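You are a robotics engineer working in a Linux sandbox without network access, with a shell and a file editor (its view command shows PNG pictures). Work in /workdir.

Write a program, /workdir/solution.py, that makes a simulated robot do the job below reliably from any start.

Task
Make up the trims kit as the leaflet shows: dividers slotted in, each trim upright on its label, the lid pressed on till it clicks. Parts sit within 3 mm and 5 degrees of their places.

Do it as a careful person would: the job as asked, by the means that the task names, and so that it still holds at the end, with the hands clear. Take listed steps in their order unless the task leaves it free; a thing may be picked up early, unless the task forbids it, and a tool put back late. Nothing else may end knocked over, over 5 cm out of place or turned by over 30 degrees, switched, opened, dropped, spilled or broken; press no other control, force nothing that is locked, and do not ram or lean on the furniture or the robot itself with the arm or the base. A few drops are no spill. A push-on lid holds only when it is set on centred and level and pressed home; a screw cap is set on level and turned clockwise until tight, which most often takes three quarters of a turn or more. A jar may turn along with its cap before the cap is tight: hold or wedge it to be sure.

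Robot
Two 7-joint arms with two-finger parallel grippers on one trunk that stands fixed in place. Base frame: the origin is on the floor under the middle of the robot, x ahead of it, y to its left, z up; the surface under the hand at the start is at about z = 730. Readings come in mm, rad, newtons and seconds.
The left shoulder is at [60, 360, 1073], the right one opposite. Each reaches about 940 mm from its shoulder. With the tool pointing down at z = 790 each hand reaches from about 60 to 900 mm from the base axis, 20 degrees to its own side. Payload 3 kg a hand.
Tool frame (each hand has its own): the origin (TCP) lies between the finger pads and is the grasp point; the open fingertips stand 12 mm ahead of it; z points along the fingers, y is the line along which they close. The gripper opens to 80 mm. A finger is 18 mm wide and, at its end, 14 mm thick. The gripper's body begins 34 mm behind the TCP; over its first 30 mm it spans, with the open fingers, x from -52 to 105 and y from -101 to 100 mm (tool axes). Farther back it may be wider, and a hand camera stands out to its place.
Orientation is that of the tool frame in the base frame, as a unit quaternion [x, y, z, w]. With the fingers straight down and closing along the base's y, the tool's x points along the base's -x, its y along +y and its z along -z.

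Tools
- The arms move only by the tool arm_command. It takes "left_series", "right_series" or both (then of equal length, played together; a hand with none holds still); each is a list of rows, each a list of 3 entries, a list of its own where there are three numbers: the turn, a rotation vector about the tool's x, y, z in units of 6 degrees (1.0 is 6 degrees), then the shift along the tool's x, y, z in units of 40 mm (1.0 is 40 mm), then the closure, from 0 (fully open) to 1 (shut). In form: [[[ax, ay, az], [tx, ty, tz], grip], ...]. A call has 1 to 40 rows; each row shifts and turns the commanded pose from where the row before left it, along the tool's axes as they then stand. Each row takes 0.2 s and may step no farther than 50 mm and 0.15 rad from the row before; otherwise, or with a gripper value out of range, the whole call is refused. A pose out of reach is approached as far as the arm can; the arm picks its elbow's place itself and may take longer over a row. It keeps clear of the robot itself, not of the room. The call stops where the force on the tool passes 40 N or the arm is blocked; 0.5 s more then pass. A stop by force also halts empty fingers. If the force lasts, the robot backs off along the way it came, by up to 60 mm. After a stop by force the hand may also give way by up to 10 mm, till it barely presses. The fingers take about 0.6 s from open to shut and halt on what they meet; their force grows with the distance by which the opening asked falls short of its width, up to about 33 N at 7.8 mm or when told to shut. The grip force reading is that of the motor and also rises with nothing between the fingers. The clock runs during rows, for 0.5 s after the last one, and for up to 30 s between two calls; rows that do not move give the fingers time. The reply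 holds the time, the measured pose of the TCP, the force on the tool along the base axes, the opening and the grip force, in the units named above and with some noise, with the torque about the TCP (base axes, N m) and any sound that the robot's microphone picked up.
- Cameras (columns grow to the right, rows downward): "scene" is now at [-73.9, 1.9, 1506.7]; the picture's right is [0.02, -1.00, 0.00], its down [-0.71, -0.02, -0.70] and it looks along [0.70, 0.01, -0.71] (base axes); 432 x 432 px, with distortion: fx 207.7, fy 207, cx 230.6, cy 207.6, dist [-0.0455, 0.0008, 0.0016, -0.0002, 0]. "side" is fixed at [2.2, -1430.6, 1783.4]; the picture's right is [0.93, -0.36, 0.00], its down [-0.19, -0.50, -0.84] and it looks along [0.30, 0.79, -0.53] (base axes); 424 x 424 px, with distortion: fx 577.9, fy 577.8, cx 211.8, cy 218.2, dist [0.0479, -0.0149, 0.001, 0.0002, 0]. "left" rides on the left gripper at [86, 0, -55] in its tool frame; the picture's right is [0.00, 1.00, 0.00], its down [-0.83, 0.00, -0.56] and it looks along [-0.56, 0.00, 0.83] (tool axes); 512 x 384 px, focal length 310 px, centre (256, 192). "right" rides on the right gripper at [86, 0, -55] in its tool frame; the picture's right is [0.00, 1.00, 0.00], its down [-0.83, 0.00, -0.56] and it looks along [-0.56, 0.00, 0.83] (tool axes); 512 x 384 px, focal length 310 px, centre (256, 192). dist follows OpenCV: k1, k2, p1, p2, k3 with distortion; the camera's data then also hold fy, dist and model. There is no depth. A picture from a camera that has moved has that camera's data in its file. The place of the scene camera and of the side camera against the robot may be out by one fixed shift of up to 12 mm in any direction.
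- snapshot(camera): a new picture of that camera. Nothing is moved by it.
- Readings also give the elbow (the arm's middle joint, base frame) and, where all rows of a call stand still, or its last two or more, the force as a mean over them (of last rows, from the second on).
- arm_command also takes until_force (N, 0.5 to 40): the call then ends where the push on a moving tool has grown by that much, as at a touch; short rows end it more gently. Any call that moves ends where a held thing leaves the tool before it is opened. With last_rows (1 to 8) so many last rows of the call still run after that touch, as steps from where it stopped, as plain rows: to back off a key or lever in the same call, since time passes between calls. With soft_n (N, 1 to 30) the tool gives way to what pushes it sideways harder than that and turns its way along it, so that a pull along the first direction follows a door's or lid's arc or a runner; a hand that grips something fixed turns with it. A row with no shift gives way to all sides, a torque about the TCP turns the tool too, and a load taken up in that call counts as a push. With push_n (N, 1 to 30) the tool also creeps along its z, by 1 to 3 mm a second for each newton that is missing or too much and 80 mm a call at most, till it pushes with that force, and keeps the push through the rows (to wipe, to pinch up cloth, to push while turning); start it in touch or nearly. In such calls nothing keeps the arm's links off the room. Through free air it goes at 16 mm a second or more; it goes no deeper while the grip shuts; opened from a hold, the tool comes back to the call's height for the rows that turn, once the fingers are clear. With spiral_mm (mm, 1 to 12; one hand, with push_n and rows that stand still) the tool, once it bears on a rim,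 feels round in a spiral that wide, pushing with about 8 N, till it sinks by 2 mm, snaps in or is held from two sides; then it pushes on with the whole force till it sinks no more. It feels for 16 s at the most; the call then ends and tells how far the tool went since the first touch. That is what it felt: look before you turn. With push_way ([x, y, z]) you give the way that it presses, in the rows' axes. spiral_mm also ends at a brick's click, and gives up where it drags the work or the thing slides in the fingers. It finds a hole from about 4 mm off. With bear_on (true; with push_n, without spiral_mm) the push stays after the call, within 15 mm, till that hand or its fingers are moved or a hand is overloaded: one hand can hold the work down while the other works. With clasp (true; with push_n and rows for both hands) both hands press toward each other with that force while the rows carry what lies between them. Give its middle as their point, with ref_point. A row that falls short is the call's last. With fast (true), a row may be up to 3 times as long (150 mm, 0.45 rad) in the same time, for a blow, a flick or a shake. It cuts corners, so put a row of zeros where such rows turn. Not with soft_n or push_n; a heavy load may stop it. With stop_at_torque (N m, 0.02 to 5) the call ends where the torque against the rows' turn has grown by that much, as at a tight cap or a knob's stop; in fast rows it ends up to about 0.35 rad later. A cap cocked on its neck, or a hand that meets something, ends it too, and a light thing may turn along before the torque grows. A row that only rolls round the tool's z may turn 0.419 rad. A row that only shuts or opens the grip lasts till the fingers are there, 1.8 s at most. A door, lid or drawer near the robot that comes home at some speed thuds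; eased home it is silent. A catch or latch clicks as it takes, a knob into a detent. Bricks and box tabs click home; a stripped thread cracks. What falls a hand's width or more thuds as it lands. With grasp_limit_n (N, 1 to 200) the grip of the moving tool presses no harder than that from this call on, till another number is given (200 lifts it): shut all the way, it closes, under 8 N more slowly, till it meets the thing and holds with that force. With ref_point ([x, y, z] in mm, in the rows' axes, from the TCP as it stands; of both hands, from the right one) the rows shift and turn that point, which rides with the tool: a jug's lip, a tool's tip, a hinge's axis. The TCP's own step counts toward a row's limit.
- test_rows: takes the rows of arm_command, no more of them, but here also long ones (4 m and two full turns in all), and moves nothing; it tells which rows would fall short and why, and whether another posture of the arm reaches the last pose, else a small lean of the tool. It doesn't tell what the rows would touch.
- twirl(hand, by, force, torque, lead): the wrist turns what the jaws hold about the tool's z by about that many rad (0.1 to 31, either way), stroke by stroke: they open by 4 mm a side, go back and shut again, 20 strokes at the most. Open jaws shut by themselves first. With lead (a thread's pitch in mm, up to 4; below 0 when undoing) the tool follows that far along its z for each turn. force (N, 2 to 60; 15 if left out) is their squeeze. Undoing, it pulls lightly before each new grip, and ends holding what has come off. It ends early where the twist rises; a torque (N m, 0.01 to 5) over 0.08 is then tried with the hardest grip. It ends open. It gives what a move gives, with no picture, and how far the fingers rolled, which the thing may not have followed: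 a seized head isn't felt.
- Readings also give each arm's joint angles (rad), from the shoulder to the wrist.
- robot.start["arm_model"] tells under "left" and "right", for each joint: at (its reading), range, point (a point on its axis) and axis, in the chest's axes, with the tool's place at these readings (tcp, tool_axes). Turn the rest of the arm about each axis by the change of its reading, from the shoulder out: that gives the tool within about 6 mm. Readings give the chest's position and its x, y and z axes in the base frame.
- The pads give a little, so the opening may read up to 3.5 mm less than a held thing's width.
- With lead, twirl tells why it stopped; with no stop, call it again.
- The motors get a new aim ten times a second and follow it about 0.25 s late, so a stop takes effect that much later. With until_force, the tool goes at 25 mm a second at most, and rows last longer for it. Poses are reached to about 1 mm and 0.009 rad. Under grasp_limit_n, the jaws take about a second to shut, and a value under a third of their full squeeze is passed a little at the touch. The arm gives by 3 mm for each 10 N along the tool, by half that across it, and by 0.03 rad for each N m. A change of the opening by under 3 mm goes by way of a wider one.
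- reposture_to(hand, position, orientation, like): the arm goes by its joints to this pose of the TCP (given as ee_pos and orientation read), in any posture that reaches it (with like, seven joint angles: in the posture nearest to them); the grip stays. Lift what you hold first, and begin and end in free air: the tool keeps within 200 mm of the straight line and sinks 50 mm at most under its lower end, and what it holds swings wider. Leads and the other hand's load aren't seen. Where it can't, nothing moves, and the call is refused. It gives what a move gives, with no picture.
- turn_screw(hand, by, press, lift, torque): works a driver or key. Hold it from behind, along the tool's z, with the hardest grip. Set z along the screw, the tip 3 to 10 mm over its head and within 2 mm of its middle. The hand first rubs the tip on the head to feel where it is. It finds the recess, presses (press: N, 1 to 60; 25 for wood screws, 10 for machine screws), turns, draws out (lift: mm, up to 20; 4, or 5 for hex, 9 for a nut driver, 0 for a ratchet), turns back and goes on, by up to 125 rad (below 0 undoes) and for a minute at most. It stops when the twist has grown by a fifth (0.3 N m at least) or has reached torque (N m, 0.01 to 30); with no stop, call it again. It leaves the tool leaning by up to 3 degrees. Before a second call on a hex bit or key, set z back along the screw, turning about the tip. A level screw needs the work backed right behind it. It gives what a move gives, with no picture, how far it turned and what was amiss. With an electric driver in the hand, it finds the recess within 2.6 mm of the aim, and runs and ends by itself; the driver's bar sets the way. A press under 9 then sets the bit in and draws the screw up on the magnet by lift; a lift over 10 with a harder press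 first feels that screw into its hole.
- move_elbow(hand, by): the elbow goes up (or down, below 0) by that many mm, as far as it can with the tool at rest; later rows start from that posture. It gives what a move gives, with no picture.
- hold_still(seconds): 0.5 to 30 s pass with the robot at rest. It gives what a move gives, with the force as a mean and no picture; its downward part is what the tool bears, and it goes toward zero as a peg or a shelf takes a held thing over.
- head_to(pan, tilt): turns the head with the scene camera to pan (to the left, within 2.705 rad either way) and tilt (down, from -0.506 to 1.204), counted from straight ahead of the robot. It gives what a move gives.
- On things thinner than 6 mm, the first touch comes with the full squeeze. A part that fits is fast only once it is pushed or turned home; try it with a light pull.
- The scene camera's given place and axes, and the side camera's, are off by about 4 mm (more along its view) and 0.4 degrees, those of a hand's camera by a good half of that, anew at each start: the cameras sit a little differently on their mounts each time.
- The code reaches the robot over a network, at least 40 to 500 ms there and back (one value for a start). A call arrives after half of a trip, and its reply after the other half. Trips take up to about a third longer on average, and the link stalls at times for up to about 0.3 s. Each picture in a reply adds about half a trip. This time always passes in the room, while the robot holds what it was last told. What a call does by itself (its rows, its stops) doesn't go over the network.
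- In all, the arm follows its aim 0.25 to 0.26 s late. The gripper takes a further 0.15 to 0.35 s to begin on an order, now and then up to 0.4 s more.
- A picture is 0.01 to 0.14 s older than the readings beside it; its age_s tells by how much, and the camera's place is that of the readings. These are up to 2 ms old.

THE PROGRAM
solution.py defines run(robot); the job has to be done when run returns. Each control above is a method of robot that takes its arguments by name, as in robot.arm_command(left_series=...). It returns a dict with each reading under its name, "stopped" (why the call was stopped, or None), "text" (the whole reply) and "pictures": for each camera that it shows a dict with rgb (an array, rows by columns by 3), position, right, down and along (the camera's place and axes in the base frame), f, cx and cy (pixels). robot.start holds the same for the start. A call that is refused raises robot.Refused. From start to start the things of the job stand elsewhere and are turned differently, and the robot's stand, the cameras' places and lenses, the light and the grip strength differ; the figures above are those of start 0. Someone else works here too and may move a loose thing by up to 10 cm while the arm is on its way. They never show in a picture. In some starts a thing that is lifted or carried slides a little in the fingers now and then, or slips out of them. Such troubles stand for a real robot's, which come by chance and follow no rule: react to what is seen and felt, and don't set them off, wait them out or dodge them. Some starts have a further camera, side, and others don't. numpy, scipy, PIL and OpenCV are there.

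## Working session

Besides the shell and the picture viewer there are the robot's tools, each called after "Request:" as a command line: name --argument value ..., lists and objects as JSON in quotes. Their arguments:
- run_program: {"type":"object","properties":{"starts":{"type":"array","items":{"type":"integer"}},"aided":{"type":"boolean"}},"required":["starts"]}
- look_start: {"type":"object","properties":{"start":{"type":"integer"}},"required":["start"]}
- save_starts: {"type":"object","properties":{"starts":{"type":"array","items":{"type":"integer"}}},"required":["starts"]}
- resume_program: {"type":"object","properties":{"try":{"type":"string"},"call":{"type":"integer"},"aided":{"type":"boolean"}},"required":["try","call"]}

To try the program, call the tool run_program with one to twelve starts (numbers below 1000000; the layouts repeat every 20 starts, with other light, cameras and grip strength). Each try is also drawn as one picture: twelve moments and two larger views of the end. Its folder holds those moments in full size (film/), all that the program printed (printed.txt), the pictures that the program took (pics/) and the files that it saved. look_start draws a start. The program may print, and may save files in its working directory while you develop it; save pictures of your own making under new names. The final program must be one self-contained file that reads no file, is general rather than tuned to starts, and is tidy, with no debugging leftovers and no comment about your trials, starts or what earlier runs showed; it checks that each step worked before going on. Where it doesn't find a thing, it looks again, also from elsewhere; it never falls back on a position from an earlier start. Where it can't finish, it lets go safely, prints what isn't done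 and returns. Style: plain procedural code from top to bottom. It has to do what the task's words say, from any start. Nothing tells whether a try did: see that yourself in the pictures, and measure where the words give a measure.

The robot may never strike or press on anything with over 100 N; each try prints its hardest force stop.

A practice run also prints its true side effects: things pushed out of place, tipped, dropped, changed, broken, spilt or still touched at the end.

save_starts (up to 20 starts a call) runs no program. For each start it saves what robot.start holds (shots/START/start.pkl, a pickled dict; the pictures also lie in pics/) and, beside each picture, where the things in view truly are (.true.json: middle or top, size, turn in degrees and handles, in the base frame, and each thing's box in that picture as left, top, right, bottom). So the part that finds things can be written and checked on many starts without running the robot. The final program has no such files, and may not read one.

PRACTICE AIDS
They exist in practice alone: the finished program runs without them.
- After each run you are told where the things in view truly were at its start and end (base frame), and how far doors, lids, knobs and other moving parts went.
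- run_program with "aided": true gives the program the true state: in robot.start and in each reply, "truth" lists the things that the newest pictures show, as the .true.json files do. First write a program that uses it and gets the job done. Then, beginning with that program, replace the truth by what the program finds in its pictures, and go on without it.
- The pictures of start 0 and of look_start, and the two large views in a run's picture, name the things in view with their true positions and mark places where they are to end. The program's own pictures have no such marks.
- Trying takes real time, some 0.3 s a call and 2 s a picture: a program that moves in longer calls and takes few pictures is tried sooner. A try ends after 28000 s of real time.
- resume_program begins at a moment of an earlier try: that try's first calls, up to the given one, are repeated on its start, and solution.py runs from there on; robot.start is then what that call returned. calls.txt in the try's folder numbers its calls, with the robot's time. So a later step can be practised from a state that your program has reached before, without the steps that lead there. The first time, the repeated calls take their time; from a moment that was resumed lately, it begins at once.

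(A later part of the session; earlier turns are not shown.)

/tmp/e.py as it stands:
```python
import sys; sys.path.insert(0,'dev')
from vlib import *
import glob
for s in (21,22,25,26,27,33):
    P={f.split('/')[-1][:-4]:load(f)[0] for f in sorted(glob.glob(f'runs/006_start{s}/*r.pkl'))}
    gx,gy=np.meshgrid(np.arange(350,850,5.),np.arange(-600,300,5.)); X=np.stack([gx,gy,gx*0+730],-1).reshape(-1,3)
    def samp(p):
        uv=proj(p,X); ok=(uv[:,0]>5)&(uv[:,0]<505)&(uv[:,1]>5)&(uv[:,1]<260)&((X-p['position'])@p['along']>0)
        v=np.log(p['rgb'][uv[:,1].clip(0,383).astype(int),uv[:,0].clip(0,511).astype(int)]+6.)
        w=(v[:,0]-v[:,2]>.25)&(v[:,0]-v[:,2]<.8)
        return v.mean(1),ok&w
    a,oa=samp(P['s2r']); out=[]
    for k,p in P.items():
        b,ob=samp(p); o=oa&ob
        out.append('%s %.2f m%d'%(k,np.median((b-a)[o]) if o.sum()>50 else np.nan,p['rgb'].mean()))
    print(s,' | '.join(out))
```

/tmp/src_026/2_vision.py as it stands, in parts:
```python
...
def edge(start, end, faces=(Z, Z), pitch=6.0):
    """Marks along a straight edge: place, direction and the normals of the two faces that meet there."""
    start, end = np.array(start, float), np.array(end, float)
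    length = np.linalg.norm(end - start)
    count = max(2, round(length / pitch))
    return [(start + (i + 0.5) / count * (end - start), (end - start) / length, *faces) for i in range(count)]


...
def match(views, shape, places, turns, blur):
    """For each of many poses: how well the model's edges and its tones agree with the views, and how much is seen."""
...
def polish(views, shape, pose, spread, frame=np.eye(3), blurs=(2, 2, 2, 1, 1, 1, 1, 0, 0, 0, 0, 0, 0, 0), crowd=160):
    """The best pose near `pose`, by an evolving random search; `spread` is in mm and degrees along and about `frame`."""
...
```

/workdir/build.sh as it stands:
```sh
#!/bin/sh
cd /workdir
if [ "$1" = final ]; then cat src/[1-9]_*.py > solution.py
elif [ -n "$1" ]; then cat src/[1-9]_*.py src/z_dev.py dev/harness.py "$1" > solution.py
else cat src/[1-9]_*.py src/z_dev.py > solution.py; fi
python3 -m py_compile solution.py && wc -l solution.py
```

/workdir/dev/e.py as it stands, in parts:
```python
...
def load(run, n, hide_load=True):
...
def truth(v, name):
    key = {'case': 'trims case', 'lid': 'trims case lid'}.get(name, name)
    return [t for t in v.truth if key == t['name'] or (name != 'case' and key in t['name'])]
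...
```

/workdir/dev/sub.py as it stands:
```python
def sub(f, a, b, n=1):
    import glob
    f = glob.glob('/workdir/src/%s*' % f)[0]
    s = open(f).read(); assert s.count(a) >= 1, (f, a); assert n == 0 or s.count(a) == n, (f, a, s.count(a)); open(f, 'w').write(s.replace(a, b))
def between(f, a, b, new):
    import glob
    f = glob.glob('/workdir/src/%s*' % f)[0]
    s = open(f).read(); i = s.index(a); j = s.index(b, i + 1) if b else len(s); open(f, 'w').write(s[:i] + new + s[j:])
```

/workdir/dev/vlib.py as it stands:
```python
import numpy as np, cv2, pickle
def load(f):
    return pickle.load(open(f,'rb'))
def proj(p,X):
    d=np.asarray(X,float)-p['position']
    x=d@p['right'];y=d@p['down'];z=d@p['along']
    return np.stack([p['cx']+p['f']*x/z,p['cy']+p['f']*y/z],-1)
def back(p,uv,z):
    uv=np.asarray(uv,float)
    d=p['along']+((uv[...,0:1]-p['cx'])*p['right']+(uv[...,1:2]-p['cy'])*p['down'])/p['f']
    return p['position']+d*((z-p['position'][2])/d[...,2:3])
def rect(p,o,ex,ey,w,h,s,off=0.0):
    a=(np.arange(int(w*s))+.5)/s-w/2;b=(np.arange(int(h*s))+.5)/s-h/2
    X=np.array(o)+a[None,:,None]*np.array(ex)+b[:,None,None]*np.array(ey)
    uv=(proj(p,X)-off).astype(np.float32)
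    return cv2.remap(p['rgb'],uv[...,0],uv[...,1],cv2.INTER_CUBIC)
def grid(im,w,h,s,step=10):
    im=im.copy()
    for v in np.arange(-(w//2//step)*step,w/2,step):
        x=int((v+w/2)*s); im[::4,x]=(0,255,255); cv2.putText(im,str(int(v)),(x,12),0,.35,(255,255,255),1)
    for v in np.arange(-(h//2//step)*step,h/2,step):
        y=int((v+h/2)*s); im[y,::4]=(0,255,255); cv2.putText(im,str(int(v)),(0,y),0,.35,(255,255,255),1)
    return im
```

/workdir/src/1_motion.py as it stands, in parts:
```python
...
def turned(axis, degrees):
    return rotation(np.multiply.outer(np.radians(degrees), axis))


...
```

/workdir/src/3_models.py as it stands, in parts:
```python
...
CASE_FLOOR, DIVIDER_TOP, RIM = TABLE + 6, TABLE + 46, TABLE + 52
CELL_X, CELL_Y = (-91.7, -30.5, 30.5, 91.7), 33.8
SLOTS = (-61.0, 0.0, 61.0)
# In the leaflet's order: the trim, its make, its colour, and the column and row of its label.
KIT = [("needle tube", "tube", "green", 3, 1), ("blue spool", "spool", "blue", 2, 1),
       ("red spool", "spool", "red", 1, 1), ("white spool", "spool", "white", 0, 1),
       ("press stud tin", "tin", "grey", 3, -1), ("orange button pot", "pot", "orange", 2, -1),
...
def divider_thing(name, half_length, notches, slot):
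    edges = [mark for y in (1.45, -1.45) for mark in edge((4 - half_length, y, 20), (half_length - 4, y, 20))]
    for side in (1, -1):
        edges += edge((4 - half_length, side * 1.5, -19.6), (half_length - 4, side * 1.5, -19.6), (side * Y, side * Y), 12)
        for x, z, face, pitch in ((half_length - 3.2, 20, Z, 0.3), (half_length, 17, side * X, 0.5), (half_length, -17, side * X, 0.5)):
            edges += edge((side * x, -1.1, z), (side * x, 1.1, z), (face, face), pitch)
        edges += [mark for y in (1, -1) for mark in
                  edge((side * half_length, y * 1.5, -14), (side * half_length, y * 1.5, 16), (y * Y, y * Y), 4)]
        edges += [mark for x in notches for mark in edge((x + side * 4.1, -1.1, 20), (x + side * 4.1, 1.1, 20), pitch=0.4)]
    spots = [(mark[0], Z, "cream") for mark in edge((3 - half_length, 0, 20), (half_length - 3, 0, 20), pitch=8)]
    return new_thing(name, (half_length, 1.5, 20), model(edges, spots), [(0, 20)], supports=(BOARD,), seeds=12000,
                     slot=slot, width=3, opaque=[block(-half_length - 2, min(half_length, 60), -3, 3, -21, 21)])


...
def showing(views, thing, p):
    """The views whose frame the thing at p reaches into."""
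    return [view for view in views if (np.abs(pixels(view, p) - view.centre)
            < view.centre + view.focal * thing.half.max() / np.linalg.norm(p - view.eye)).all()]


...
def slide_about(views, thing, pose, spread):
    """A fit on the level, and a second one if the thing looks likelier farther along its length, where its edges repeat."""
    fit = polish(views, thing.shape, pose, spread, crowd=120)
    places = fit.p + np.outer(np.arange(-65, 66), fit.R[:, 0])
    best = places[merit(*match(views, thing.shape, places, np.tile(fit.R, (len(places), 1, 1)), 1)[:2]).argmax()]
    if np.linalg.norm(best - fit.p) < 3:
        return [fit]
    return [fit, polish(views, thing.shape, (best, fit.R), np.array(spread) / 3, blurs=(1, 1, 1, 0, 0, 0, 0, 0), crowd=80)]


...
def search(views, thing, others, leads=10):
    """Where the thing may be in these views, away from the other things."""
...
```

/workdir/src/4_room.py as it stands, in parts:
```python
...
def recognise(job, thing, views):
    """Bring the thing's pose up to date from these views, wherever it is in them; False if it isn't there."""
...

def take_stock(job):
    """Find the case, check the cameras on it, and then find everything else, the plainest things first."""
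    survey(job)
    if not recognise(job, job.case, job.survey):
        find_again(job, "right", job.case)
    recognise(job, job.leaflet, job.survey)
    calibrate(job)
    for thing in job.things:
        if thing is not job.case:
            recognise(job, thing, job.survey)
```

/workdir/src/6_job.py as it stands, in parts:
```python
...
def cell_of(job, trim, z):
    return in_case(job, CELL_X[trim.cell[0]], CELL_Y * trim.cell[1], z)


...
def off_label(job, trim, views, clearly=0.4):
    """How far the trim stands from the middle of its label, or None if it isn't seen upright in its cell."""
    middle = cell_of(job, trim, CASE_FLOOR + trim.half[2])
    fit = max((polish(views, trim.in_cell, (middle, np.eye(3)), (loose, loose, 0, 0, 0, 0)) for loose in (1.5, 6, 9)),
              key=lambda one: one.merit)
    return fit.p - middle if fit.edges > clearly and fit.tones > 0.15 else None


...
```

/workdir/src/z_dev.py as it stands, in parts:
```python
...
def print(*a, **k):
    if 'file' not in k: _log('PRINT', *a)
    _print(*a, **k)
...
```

View /workdir/v/m2.png

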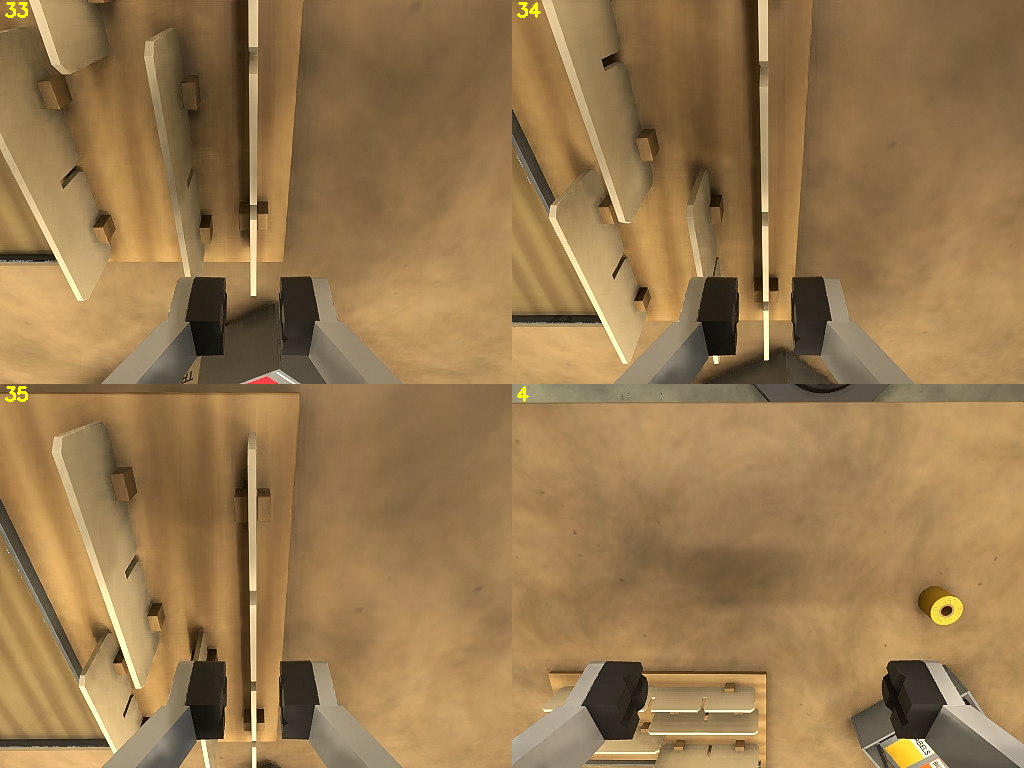

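View /workdir/v/m1.png

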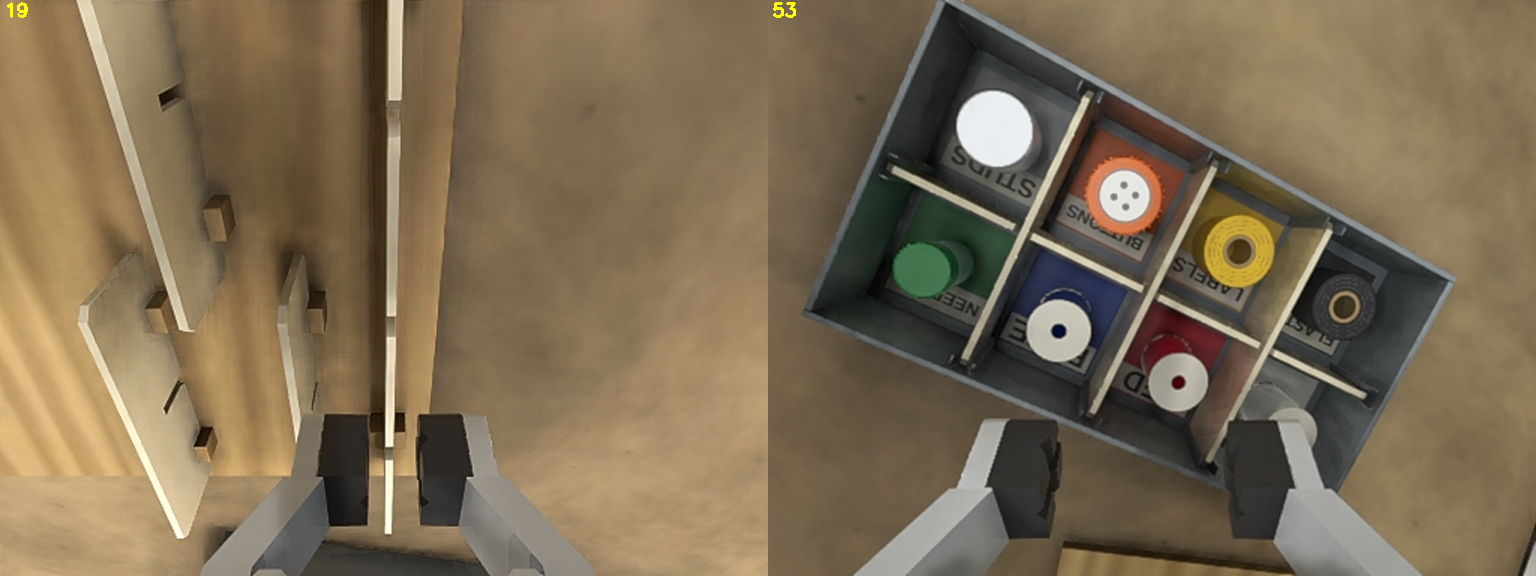

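```bash
cd /workdir && python3 - <<'E'
import sys; sys.path.insert(0,'dev')
from sub import *
sub('3_','np.arange(-65, 66), fit.R[:, 0])','np.arange(-25, 26), fit.R[:, 0])')
sub('3_','''    spots = [(mark[0], Z, "cream") for mark in edge((3 - half_length''','''        # Marks set crosswise count against a fit whose top edges run on past its end.
        edges += [(np.array([side * (half_length + x), y, 20]), Y, Z, Z) for x in range(5, 35, 5) for y in (1.45, -1.45)]
    spots = [(mark[0], Z, "cream") for mark in edge((3 - half_length''')
E
cat > dev/alias.py <<'E'
import sys,re,glob,os; sys.path.insert(0,'/workdir/dev')
from e import *
from multiprocessing import Pool
def one(a):
    run,n=a
    job,v=load(run,n); t=job.dividers[0]; tr=truth(v,'long divider')
    if not tr or tr[0]['centre'][2]!=758: return ''
    p=np.array(tr[0]['centre']); R=turned(Z,tr[0]['yaw'])
    fs=[polish([v],t.shape,(p+d*Y,R),(1.5,1.5,0,0,0,0.5),crowd=80) for d in (0,61,-61)]
    return f'{run} {n} '+' | '.join('q%.2f e%.2f t%.2f s%.2f'%(f.quality,f.edges,f.tones,f.share) for f in fs)
todo=[]
for r in sys.argv[1:]:
  for d in sorted(glob.glob('/workdir/runs/%s*'%r)):
    todo+=[(os.path.basename(d),int(m.group(1))) for l in open(d+'/log.txt') for m in [re.search(r'see long divider \[(\d+)\] ',l)] if m]
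print('\n'.join(Pool(2).map(one,todo)))
E
python3 dev/alias.py 026 028; grep -c "see board.*True" runs/0{14,22,26,28}_*/log.txt | grep -v ":2"; grep -h "see board" runs/0{14,22,26,28}_*/log.txt | sed 's/.*yaw \(.*\) \[.e\(....\) t\(....\).*ERR/\1 \2 \3/' | sort -k2 -n | head -8
```

```text
026_start40 19 q0.47 e0.96 t0.49 s0.50 | q0.35 e0.74 t0.47 s0.53 | q0.33 e0.69 t0.47 s0.39
026_start41 19 q0.40 e0.74 t0.54 s0.50 | q0.31 e0.64 t0.49 s0.54 | q0.34 e0.62 t0.55 s0.37
026_start42 19 q0.43 e0.67 t0.64 s0.55 | q0.32 e0.52 t0.62 s0.43 | q0.33 e0.55 t0.60 s0.50
026_start43 21 q0.44 e0.75 t0.58 s0.51 | q0.30 e0.58 t0.52 s0.54 | q0.34 e0.59 t0.58 s0.39
026_start44 19 q0.50 e0.80 t0.62 s0.50 | q0.31 e0.58 t0.52 s0.53 | q0.36 e0.64 t0.56 s0.37
026_start45 19 q0.55 e0.85 t0.64 s0.50 | q0.38 e0.64 t0.59 s0.53 | q0.39 e0.64 t0.61 s0.38
026_start46 19 q0.58 e0.88 t0.67 s0.50 | q0.37 e0.62 t0.60 s0.53 | q0.42 e0.66 t0.63 s0.37
026_start47 19 q0.40 e0.83 t0.48 s0.50 | q0.30 e0.62 t0.48 s0.54 | q0.31 e0.64 t0.48 s0.37
028_start48 19 q0.38 e0.64 t0.60 s0.50 | q0.33 e0.57 t0.57 s0.54 | q0.33 e0.56 t0.59 s0.37
028_start49 19 q0.54 e0.88 t0.62 s0.53 | q0.33 e0.62 t0.53 s0.56 | q0.44 e0.68 t0.64 s0.38
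028_start49 20 q0.57 e0.84 t0.67 s0.54 | q0.44 e0.67 t0.65 s0.43 | q0.43 e0.69 t0.62 s0.51
028_start49 21 q0.56 e0.88 t0.64 s0.52 | q0.35 e0.63 t0.56 s0.54 | q0.42 e0.65 t0.64 s0.38
028_start50 19 q0.41 e0.79 t0.52 s0.50 | q0.27 e0.57 t0.46 s0.54 | q0.30 e0.61 t0.49 s0.37
028_start51 19 q0.54 e0.82 t0.66 s0.50 | q0.34 e0.60 t0.56 s0.54 | q0.37 e0.60 t0.61 s0.38
028_start52 19 q0.48 e0.75 t0.63 s0.51 | q0.31 e0.55 t0.56 s0.55 | q0.36 e0.58 t0.61 s0.37
028_start54 33 q0.46 e0.88 t0.53 s0.36 | q0.27 e0.65 t0.42 s0.50 | q0.24 e0.47 t0.51 s0.23
028_start54 34 q0.44 e0.95 t0.47 s0.50 | q0.29 e0.69 t0.42 s0.53 | q0.42 e0.73 t0.57 s0.37
028_start54 35 q0.43 e0.89 t0.48 s0.53 | q0.25 e0.63 t0.40 s0.42 | q0.36 e0.71 t0.51 s0.50
028_start55 19 q0.41 e0.94 t0.43 s0.50 | q0.29 e0.69 t0.42 s0.53 | q0.34 e0.72 t0.47 s0.37
028_start56 19 q0.47 e0.85 t0.56 s0.51 | q0.29 e0.60 t0.48 s0.55 | q0.38 e0.68 t0.55 s0.38
-0.1 0.71 0.68 [ 0.5  0.2 -6. ] tilt 0 yaw -90.0
0.0 0.79 0.72 [-0.2  0.2 -6. ] tilt 0 yaw -90.0
-0.1 0.80 0.68 [-0.2  0.2 -6. ] tilt 0 yaw -90.0
0.0 0.80 0.72 [ 0.1  0.2 -6. ] tilt 0 yaw -90.0
0.1 0.80 0.74 [ 0.4  0.7 -6. ] tilt 0 yaw -90.0
-0.1 0.81 0.70 [-0.4  0.1 -6. ] tilt 0 yaw -90.0
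-0.1 0.81 0.73 [-0.   0.4 -6. ] tilt 0 yaw -90.0
0.1 0.81 0.64 [ 0.1  0.4 -6. ] tilt 0 yaw -90.0
```

```bash
cd /workdir && cat > dev/rack.py <<'E'
import sys,re,glob,os; sys.path.insert(0,'/workdir/dev')
from e import *
from multiprocessing import Pool
RACK = ((-125, 0), (-92, 60), (-62, -60), (-32, 60))
def one(run):
    job=load(run,19)[0]; views=[load(run,n)[1] for n in range(1,13)]
    T=[t for v in views for t in v.truth if 'divider' in t['name']]
    out=run
    for b in job.boards:
        es=[];err=[]
        for d,(x,y) in zip(job.dividers,RACK):
            p,R=b.p+b.R@(x,y,24),b.R@turned(Z,90)
            e,t,s=match(showing(views,d,p),d.shape,p[None],R[None],1); es.append(e[0]); err.append(min(np.linalg.norm(p-t['centre']) for t in T))
        out+=' | '+' '.join('%.2f'%e for e in es)+' err %.1f'%max(err)
    return out
print('\n'.join(Pool(2).map(one,[os.path.basename(d) for r in sys.argv[1:] for d in sorted(glob.glob('/workdir/runs/%s*'%r))])))
E
python3 dev/rack.py 022 026 028
```

```text
022_start16 | 0.07 0.06 0.01 0.11 err 630.0 | 0.45 0.47 0.39 0.41 err 0.6
022_start17 | 0.08 -0.05 0.05 -0.01 err 659.4 | 0.50 0.30 0.43 0.36 err 0.3
022_start18 | 0.43 0.46 0.31 0.41 err 0.4 | 0.06 0.06 0.07 0.01 err 630.4
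022_start19 | 0.13 0.06 -0.03 0.06 err 630.5 | 0.52 0.38 0.41 0.44 err 0.6
022_start30 | 0.07 0.06 0.02 0.09 err 630.1 | 0.43 0.47 0.42 0.42 err 0.7
022_start32 | 0.12 0.05 0.05 0.07 err 630.2 | 0.51 0.37 0.42 0.43 err 0.4
022_start34 | 0.08 0.05 0.03 0.03 err 671.3 | 0.43 0.45 0.39 0.41 err 0.7
022_start53 | 0.07 0.04 0.03 0.10 err 630.0 | 0.42 0.45 0.39 0.42 err 0.6
026_start40 | 0.08 0.12 0.02 0.10 err 630.2 | 0.44 0.46 0.44 0.41 err 0.2
026_start41 | 0.05 -0.01 0.06 0.04 err 608.4 | 0.47 0.40 0.36 0.36 err 0.2
026_start42 | 0.45 0.39 0.39 0.39 err 0.7 | 0.10 0.07 0.08 0.03 err 630.0
026_start43 | 0.08 0.04 0.13 0.04 err 630.2 | 0.47 0.39 0.38 0.36 err 0.2
026_start44 | 0.07 0.07 -0.03 0.04 err 629.9 | 0.49 0.47 0.34 0.39 err 0.3
026_start45 | 0.11 0.09 0.04 0.05 err 630.4 | 0.49 0.39 0.43 0.37 err 0.5
026_start46 | 0.49 0.31 0.41 0.35 err 0.4 | 0.09 -0.02 0.04 0.01 err 630.0
026_start47 | 0.07 -0.05 0.08 0.00 err 630.4 | 0.48 0.36 0.40 0.38 err 0.5
028_start48 | 0.08 0.09 0.02 -0.01 err 626.9 | 0.47 0.45 0.36 0.33 err 0.6
028_start49 | 0.42 0.40 0.31 0.40 err 0.4 | 0.09 0.00 0.07 -0.00 err 629.8
028_start50 | 0.07 0.07 0.02 0.09 err 630.2 | 0.46 0.47 0.39 0.43 err 0.5
028_start51 | 0.08 0.13 -0.01 0.04 err 630.2 | 0.44 0.47 0.32 0.38 err 0.3
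028_start52 | 0.11 0.05 0.04 0.07 err 630.0 | 0.52 0.39 0.41 0.40 err 0.4
028_start54 | 0.08 0.05 0.03 0.06 err 671.1 | 0.38 0.37 0.33 0.39 err 0.7
028_start55 | 0.09 -0.03 0.07 0.03 err 630.1 | 0.48 0.31 0.50 0.37 err 0.6
028_start56 | 0.07 0.04 0.01 0.09 err 629.9 | 0.40 0.45 0.37 0.39 err 0.8
```

```bash
cd /workdir && python3 - <<'E'
import sys; sys.path.insert(0,'dev')
from sub import *
sub('3_','''SLOTS = (-61.0, 0.0, 61.0)
''','''SLOTS = (-61.0, 0.0, 61.0)
# The places in the dividers' rack, from the middle of its board; the long one comes first.
RACK = ((-125, 0), (-92, 60), (-62, -60), (-32, 60))
''')
sub('4_','''def take_stock(job):''','''def find_in_rack(job, divider, place):
    """Whether the survey shows the divider at that place of a rack on one of the boards."""
    for board in job.boards:
        if board.p is not None:
            p, R = board.p + board.R @ (*place, 24), board.R @ turned(Z, 90)
            if match(showing(job.survey, divider, p), divider.shape, p[None], R[None], 1)[0][0] > 0.22:
                divider.p, divider.R = p, R
                return True
    return False


def take_stock(job):''')
sub('4_','''    for thing in job.things:
        if thing is not job.case:
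            recognise(job, thing, job.survey)''','''    for thing in (job.leaflet, job.lid, *job.boards):
        recognise(job, thing, job.survey)
    for divider, place in zip(job.dividers, RACK):
        if not find_in_rack(job, divider, place):
            recognise(job, divider, job.survey)
    for thing in job.things:
        if thing.shape.turned:
            recognise(job, thing, job.survey)''')
E
cat > dev/offs.py <<'E'
import sys,re,glob,os; sys.path.insert(0,'/workdir/dev')
from e import *
from multiprocessing import Pool
def one(a):
    run,n,names=a
    job,v=load(run,n); out=[]
    if not recognise(job,job.case,[v]): return out
    for name in names:
        t=thing(job,name); mid=cell_of(job,t,CASE_FLOOR+t.half[2])
        tr=[x for x in truth(v,t.name) if np.linalg.norm(x['centre']-mid)<25]
        if not tr: continue
        s0=match([v],t.in_cell,mid[None],np.eye(3)[None],0)[2][0]
        fit=max((polish([v],t.in_cell,(mid,np.eye(3)),(l,l,0,0,0,0)) for l in (1.5,6,9)),key=lambda f:f.merit)
        out.append((run,n,name,len(names),s0,fit.share,fit.edges,fit.tones,np.linalg.norm((fit.p-tr[0]['centre'])[:2])))
    return out
if __name__=='__main__':
    todo={}
    for r in sys.argv[1:]:
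      for d in sorted(glob.glob('/workdir/runs/%s*'%r)):
        for l in open(d+'/log.txt'):
            m=re.search(r' off (.*) \[(\d+)\] ',l)
            if m: todo.setdefault((os.path.basename(d),int(m.group(2))),[]).append(m.group(1))
    R=sum(Pool(2).map(one,[(*k,v) for k,v in todo.items()]),[]); pickle.dump(R,open('/tmp/offs.pkl','wb'))
    print(len(R),'share',np.percentile([r[4] for r in R],[0,2,5,10,25,50,100]).round(2).tolist(),'err',np.percentile([r[8] for r in R],[50,90,95,99]).round(2).tolist())
    for r in R:
        if r[8]>1.8 or r[4]<0.45 or r[6]<0.45: print(*r[:4],'s0 %.2f s %.2f e %.2f t %.2f err %.1f'%r[4:])
E
python3 dev/offs.py 028 026_start40 026_start43 026_start44 026_start46 026_start47
```

```text
211 share [0.0, 0.0, 0.77, 0.79, 0.79, 0.99, 1.0] err [0.55, 1.08, 1.34, 20.08]
028_start48 61 elastic roll 8 s0 0.00 s 0.21 e 0.45 t 0.37 err 17.0
028_start49 53 white spool 8 s0 0.00 s 0.15 e 0.53 t 0.30 err 16.1
028_start52 63 needle tube 8 s0 0.00 s 0.20 e 0.52 t 0.02 err 25.5
028_start55 56 needle tube 8 s0 0.00 s 0.42 e 0.48 t 0.24 err 24.9
026_start40 60 press stud tin 8 s0 0.00 s 0.53 e 0.32 t 0.44 err 14.5
026_start43 67 elastic roll 8 s0 0.00 s 0.23 e 0.33 t 0.49 err 17.2
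026_start44 58 needle tube 8 s0 0.00 s 0.16 e 0.54 t 0.16 err 20.4
026_start47 67 elastic roll 8 s0 0.32 s 0.29 e 0.71 t 0.46 err 0.6
```

```bash
cd /workdir && python3 - <<'E'
import sys; sys.path.insert(0,'dev')
from sub import *
sub('6_','''    fit = max((polish(views, trim.in_cell, (middle, np.eye(3)), (loose, loose, 0, 0, 0, 0)) for loose in (1.5, 6, 9)),''','''    if match(views, trim.in_cell, middle[None], np.eye(3)[None], 0)[2][0] < 0.3:
        return None
    fit = max((polish(views, trim.in_cell, (middle, np.eye(3)), (loose, loose, 0, 0, 0, 0)) for loose in (1.5, 6, 9)),''')
E
for r in 48 56 52; do sed -n '/CHECK_TRIMS/,$p' runs/028_start$r/log.txt | cut -c1-150; python3 - <<E
import pickle,glob,numpy as np
for f in sorted(glob.glob('runs/028_start$r/v*.pkl'))[-4:-2]:
    print(f[-7:],[(t['name'][-12:],t['centre'][:2]) for t in pickle.load(open(f,'rb'))['truth'] if any(k in t['name'] for k in ('case','spool','tin'))])
E
done
```

```text
  681  CHECK_TRIMS case cpu 117 wall 939
  690   JOINTS right [0.349, 0.571, 0.096, 1.672, -0.281, 1.201, -0.572] short [ 1.7 -2.2  2.9]
  690   see case [61] True [ 630.7 -135.7  756. ] tilt 0 yaw -94.6 ['e0.74 t0.50 s0.72'] ERR [-0.3  0.3  0. ] tilt 0 yaw -95.0
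  690   off needle tube [61] [ 0.6 -0.7  0. ] ERR [ 0.5 -0.5  0.5] tilt 0 yaw 150.0
  690   off blue spool [61] [-1.3 -0.5  0. ] ERR [-0.4 -0.3  0. ] tilt 0 yaw -119.0
  690   off red spool [61] [-0.8 -0.6  0. ] ERR [-0.   0.4  0. ] tilt 0 yaw 114.0
  690   off white spool [61] [-1.6 -0.5  0. ] ERR [-0.8  0.5  0. ] tilt 0 yaw -110.0
  690   off press stud tin [61] None ERR [-0.4  0.7  0. ] tilt 0 yaw -85.0
  690   off orange button pot [61] [-0.3 -1.5  0. ] ERR [0.2 0.1 0. ] tilt 0 yaw 70.0
  690   off size label roll [61] [-1.1 -0.4  0. ] ERR [-0.6  0.1  0. ] tilt 0 yaw -19.0
  690   off elastic roll [61] [15.  -8.5  0. ] ERR [14.4 -9.   0. ] tilt 0 yaw 43.0
  693   see case [62] True [ 630.9 -135.8  756. ] tilt 0 yaw -95.0 ['e0.64 t0.47 s0.40'] ERR [-0.1  0.2  0. ] tilt 0 yaw -95.0
  693   off press stud tin [62] [ 0.7 -1.2  0. ] ERR [-0.1 -0.4  0. ] tilt 0 yaw -85.0
  696   see case [63] True [ 631.1 -135.7  756. ] tilt 0 yaw -94.6 ['e0.79 t0.53 s0.46'] ERR [0.1 0.3 0. ] tilt 0 yaw -95.0
  696   off elastic roll [63] [-0.2  0.5  0. ] ERR [-0.4 -0.2  0. ] tilt 0 yaw 43.0
  696  PRESS_LID_ON lid cpu 119 wall 955
  696   plan 390 ('right', array([ 750.6, -454.8,  763.5]), 'lean 0 gap 32 cost 0', False)
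  702   see lid [64] True [ 750.7 -454.8  752. ] tilt 0 yaw -89.8 ['e0.60 t0.83 s0.39', 'e0.60 t0.83 s0.39'] ERR [-0.3  0.2  0. ] tilt 0 yaw -90.0
  702   plan 390 ('right', array([ 750.7, -454.8,  763.5]), 'lean 0 gap 32 cost 0', False)
  715   held lid  15.5 [ 0.7  0.  10.9] pitch 0.3
  720   inhand 65 TRUE [-0.3 -0.1  0.3] tilt 0
  720   see case [65] True [ 630.9 -135.7  756. ] tilt 0 yaw -94.7 ['e0.63 t0.37 s0.39'] ERR [-0.1  0.3  0. ] tilt 0 yaw -95.0
  724   stop right [631.3, -134.9, 801.3] [-0.1, -0.2, 0.2] gap 15.5
  727   REPLY ['heard: snap']
  727   stop right [631.5, -135.4, 800.3] [-2.5, -0.6, 0.2] gap 15.5
  730   let go [ 631.5 -135.4  800.3] gap 15.5 -> 40.0
  737  RESULT OK [(2.3, 0, 'white spool'), (2.2, 0, 'blue spool'), (1.6, 0, 'orange button pot')] tilt 0
  737  PRINT The kit is made up and the lid has clicked on.
062.pkl [('trims case', [631.0, -136.0]), (' white spool', [671.0, -48.0]), ('ll red spool', [666.0, -109.0]), ('l blue spool', [661.0, -169.0]), ('ess stud tin', [590.0, -225.0]), ('ims case lid', [751.0, -455.0])]
063.pkl [('trims case', [631.0, -136.0]), (' white spool', [671.0, -48.0]), ('ll red spool', [666.0, -109.0]), ('l blue spool', [661.0, -169.0]), ('ess stud tin', [590.0, -225.0]), ('ims case lid', [751.0, -455.0]), ('l pink spool', [562.0, 206.0])]
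  610  CHECK_TRIMS case cpu 104 wall 838
  619   see case [56] True [482.5  -9.7 756. ] tilt 0 yaw 160.2 ['e0.80 t0.52 s0.78'] ERR [-0.5  0.3  0. ] tilt 0 yaw 160.0
  619   off needle tube [56] [-0.1  0.8  0. ] ERR [-1.3  0.2  0.5] tilt 0 yaw -156.0
  619   off blue spool [56] [0.2 1.4 0. ] ERR [-0.5  0.2  0. ] tilt 0 yaw -21.0
  619   off red spool [56] [1.6 1.1 0. ] ERR [-0.6  0.3  0. ] tilt 0 yaw 120.0
  619   off white spool [56] [ 1.7 -0.2  0. ] ERR [0.1 0.3 0. ] tilt 0 yaw -115.0
  619   off press stud tin [56] None ERR [-1.4 -0.9  0. ] tilt 0 yaw 118.0
  619   off orange button pot [56] [ 0.  -0.3  0. ] ERR [-0.8  0.1  0. ] tilt 0 yaw 165.0
  619   off size label roll [56] [0.3 1.5 0. ] ERR [-0.1  0.2  0. ] tilt 0 yaw -78.0
  619   off elastic roll [56] [1.  1.1 0. ] ERR [0.3 0.2 0. ] tilt 0 yaw -67.0
  622   see case [57] True [482.8  -9.9 756. ] tilt 0 yaw 160.2 ['e0.78 t0.45 s0.48'] ERR [-0.2  0.1  0. ] tilt 0 yaw 160.0
  622   off press stud tin [57] [1.  0.6 0. ] ERR [ 0.1 -0.5  0. ] tilt 0 yaw 118.0
  622  PRESS_LID_ON lid cpu 105 wall 851
  622   plan 390 ('right', array([ 750.6, -304.4,  763.5]), 'lean 0 gap 32 cost 0', False)
  629   see lid [58] True [ 750.8 -304.5  752. ] tilt 0 yaw -89.8 ['e0.66 t0.83 s0.40', 'e0.66 t0.83 s0.40'] ERR [-0.2  0.5  0. ] tilt 0 yaw -90.0
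  629   plan 390 ('right', array([ 750.8, -304.5,  763.5]), 'lean 0 gap 32 cost 0', False)
  644   held lid  15.8 [ 0.2 -0.  12.4] pitch -0.0
  649   inhand 59 TRUE [0.1 0.2 5.6] tilt 0
  649   see case [59] True [482.9  -9.8 756. ] tilt 0 yaw 160.0 ['e0.55 t0.36 s0.43'] ERR [-0.1  0.2  0. ] tilt 0 yaw 160.0
  653   stop right [482.8, -9.6, 807.8] [0.4, -0.7, -0.8] gap 16.1
  656   REPLY ['heard: snap']
  656   stop right [483.2, -10.2, 806.6] [-1.2, -1.3, -0.9] gap 16.1
  658   let go [483.2 -10.2 806.6] gap 16.1 -> 40.0
  668  REPOSTURE right [-0.461, -0.311, 0.045, 2.697, 0.017, 0.756, -0.429] None
  670  RESULT OK [(2.3, 0, 'red spool'), (1.7, 0, 'size label roll'), (1.7, 0, 'elastic roll')] tilt 0
  670  PRINT The kit is made up and the lid has clicked on.
056.pkl [('trims case', [483.0, -10.0]), (' white spool', [559.0, -73.0]), ('ll red spool', [502.0, -51.0]), ('l blue spool', [443.0, -30.0]), ('ess stud tin', [409.0, 54.0]), ('ims case lid', [751.0, -305.0]), ('l pink spool', [578.0, 359.0])]
057.pkl [('trims case', [483.0, -10.0]), (' white spool', [559.0, -73.0]), ('ll red spool', [502.0, -51.0]), ('l blue spool', [443.0, -30.0]), ('ess stud tin', [409.0, 54.0]), ('ims case lid', [751.0, -305.0]), ('l pink spool', [578.0, 359.0])]
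  692  CHECK_TRIMS case cpu 121 wall 983
  695   see case [63] True [ 709. -159.  756.] tilt 0 yaw 79.6 ['e0.80 t0.52 s0.70'] ERR [-1.  0.  0.] tilt 0 yaw 80.0
  695   off needle tube [63] None ERR [-0.7  0.3  0.5] tilt 0 yaw 148.0
  695   off blue spool [63] [-0.1  0.6  0. ] ERR [-0.8  0.7  0. ] tilt 0 yaw -46.0
  695   off red spool [63] [0.2 0.1 0. ] ERR [-0.5  0.2  0. ] tilt 0 yaw -53.0
  695   off white spool [63] [-0.6 -1.1  0. ] ERR [-0.3 -0.2  0. ] tilt 0 yaw 26.0
  695   off press stud tin [63] [-0.1 -0.8  0. ] ERR [-0.3  1.3  0. ] tilt 0 yaw 107.0
  695   off orange button pot [63] [0.6 1.2 0. ] ERR [-0.6  0.1  0. ] tilt 0 yaw -46.0
  695   off size label roll [63] [0.5 1.  0. ] ERR [-0.7 -0.1  0. ] tilt 0 yaw 170.0
  695   off elastic roll [63] [ 0.5 -0.3  0. ] ERR [ 0.2 -0.6  0. ] tilt 0 yaw -132.0
  698   see case [64] True [ 709.  -159.4  756. ] tilt 0 yaw 79.5 ['e0.84 t0.52 s0.48'] ERR [-1.  -0.4  0. ] tilt 0 yaw 80.0
  698   off needle tube [64] [-0.1 -0.   0. ] ERR [-0.7 -0.1  0.5] tilt 0 yaw 148.0
  698  PRESS_LID_ON lid cpu 123 wall 992
  698   plan 390 ('right', array([ 801. , -455. ,  763.5]), 'lean 0 gap 32 cost 0', False)
  704   see lid [65] True [ 801.1 -455.   752. ] tilt 0 yaw -90.0 ['e0.63 t0.82 s0.39', 'e0.62 t0.82 s0.39'] ERR [0.1 0.  0. ] tilt 0 yaw -90.0
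  704   plan 390 ('right', array([ 801.1, -455. ,  763.5]), 'lean 0 gap 32 cost 0', False)
  719   held lid  16.0 [ 0.4  0.  11.1] pitch -0.2
  724   inhand 66 TRUE [0.1 0.2 0.5] tilt 0
  724   see case [66] True [ 709.5 -158.9  756. ] tilt 0 yaw 79.4 ['e0.57 t0.37 s0.41'] ERR [-0.5  0.1  0. ] tilt 0 yaw 80.0
  728   stop right [710.0, -158.7, 801.3] [-0.2, -0.4, -0.4] gap 16.0
  730   REPLY ['heard: snap']
  730   stop right [709.9, -159.1, 800.0] [-1.0, -1.3, -0.7] gap 16.0
  734   let go [ 709.9 -159.1  800. ] gap 16.0 -> 40.0
  741  RESULT OK [(2.2, 0, 'press stud tin'), (1.4, 0, 'long divider'), (1.2, 0, 'size label roll')] tilt 0
  741  PRINT The kit is made up and the lid has clicked on.
063.pkl [('trims case', [710.0, -159.0]), (' white spool', [659.0, -244.0]), ('ll red spool', [671.0, -183.0]), ('l blue spool', [682.0, -123.0]), ('ess stud tin', [759.0, -77.0]), ('ims case lid', [801.0, -455.0])]
064.pkl [('trims case', [710.0, -159.0]), (' white spool', [659.0, -244.0]), ('ll red spool', [671.0, -183.0]), ('l blue spool', [682.0, -123.0]), ('ess stud tin', [759.0, -77.0]), ('ims case lid', [801.0, -455.0]), ('l pink spool', [628.0, 209.0])]
```

```bash
cd /workdir && ./build.sh
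```

```text
1571 solution.py
```

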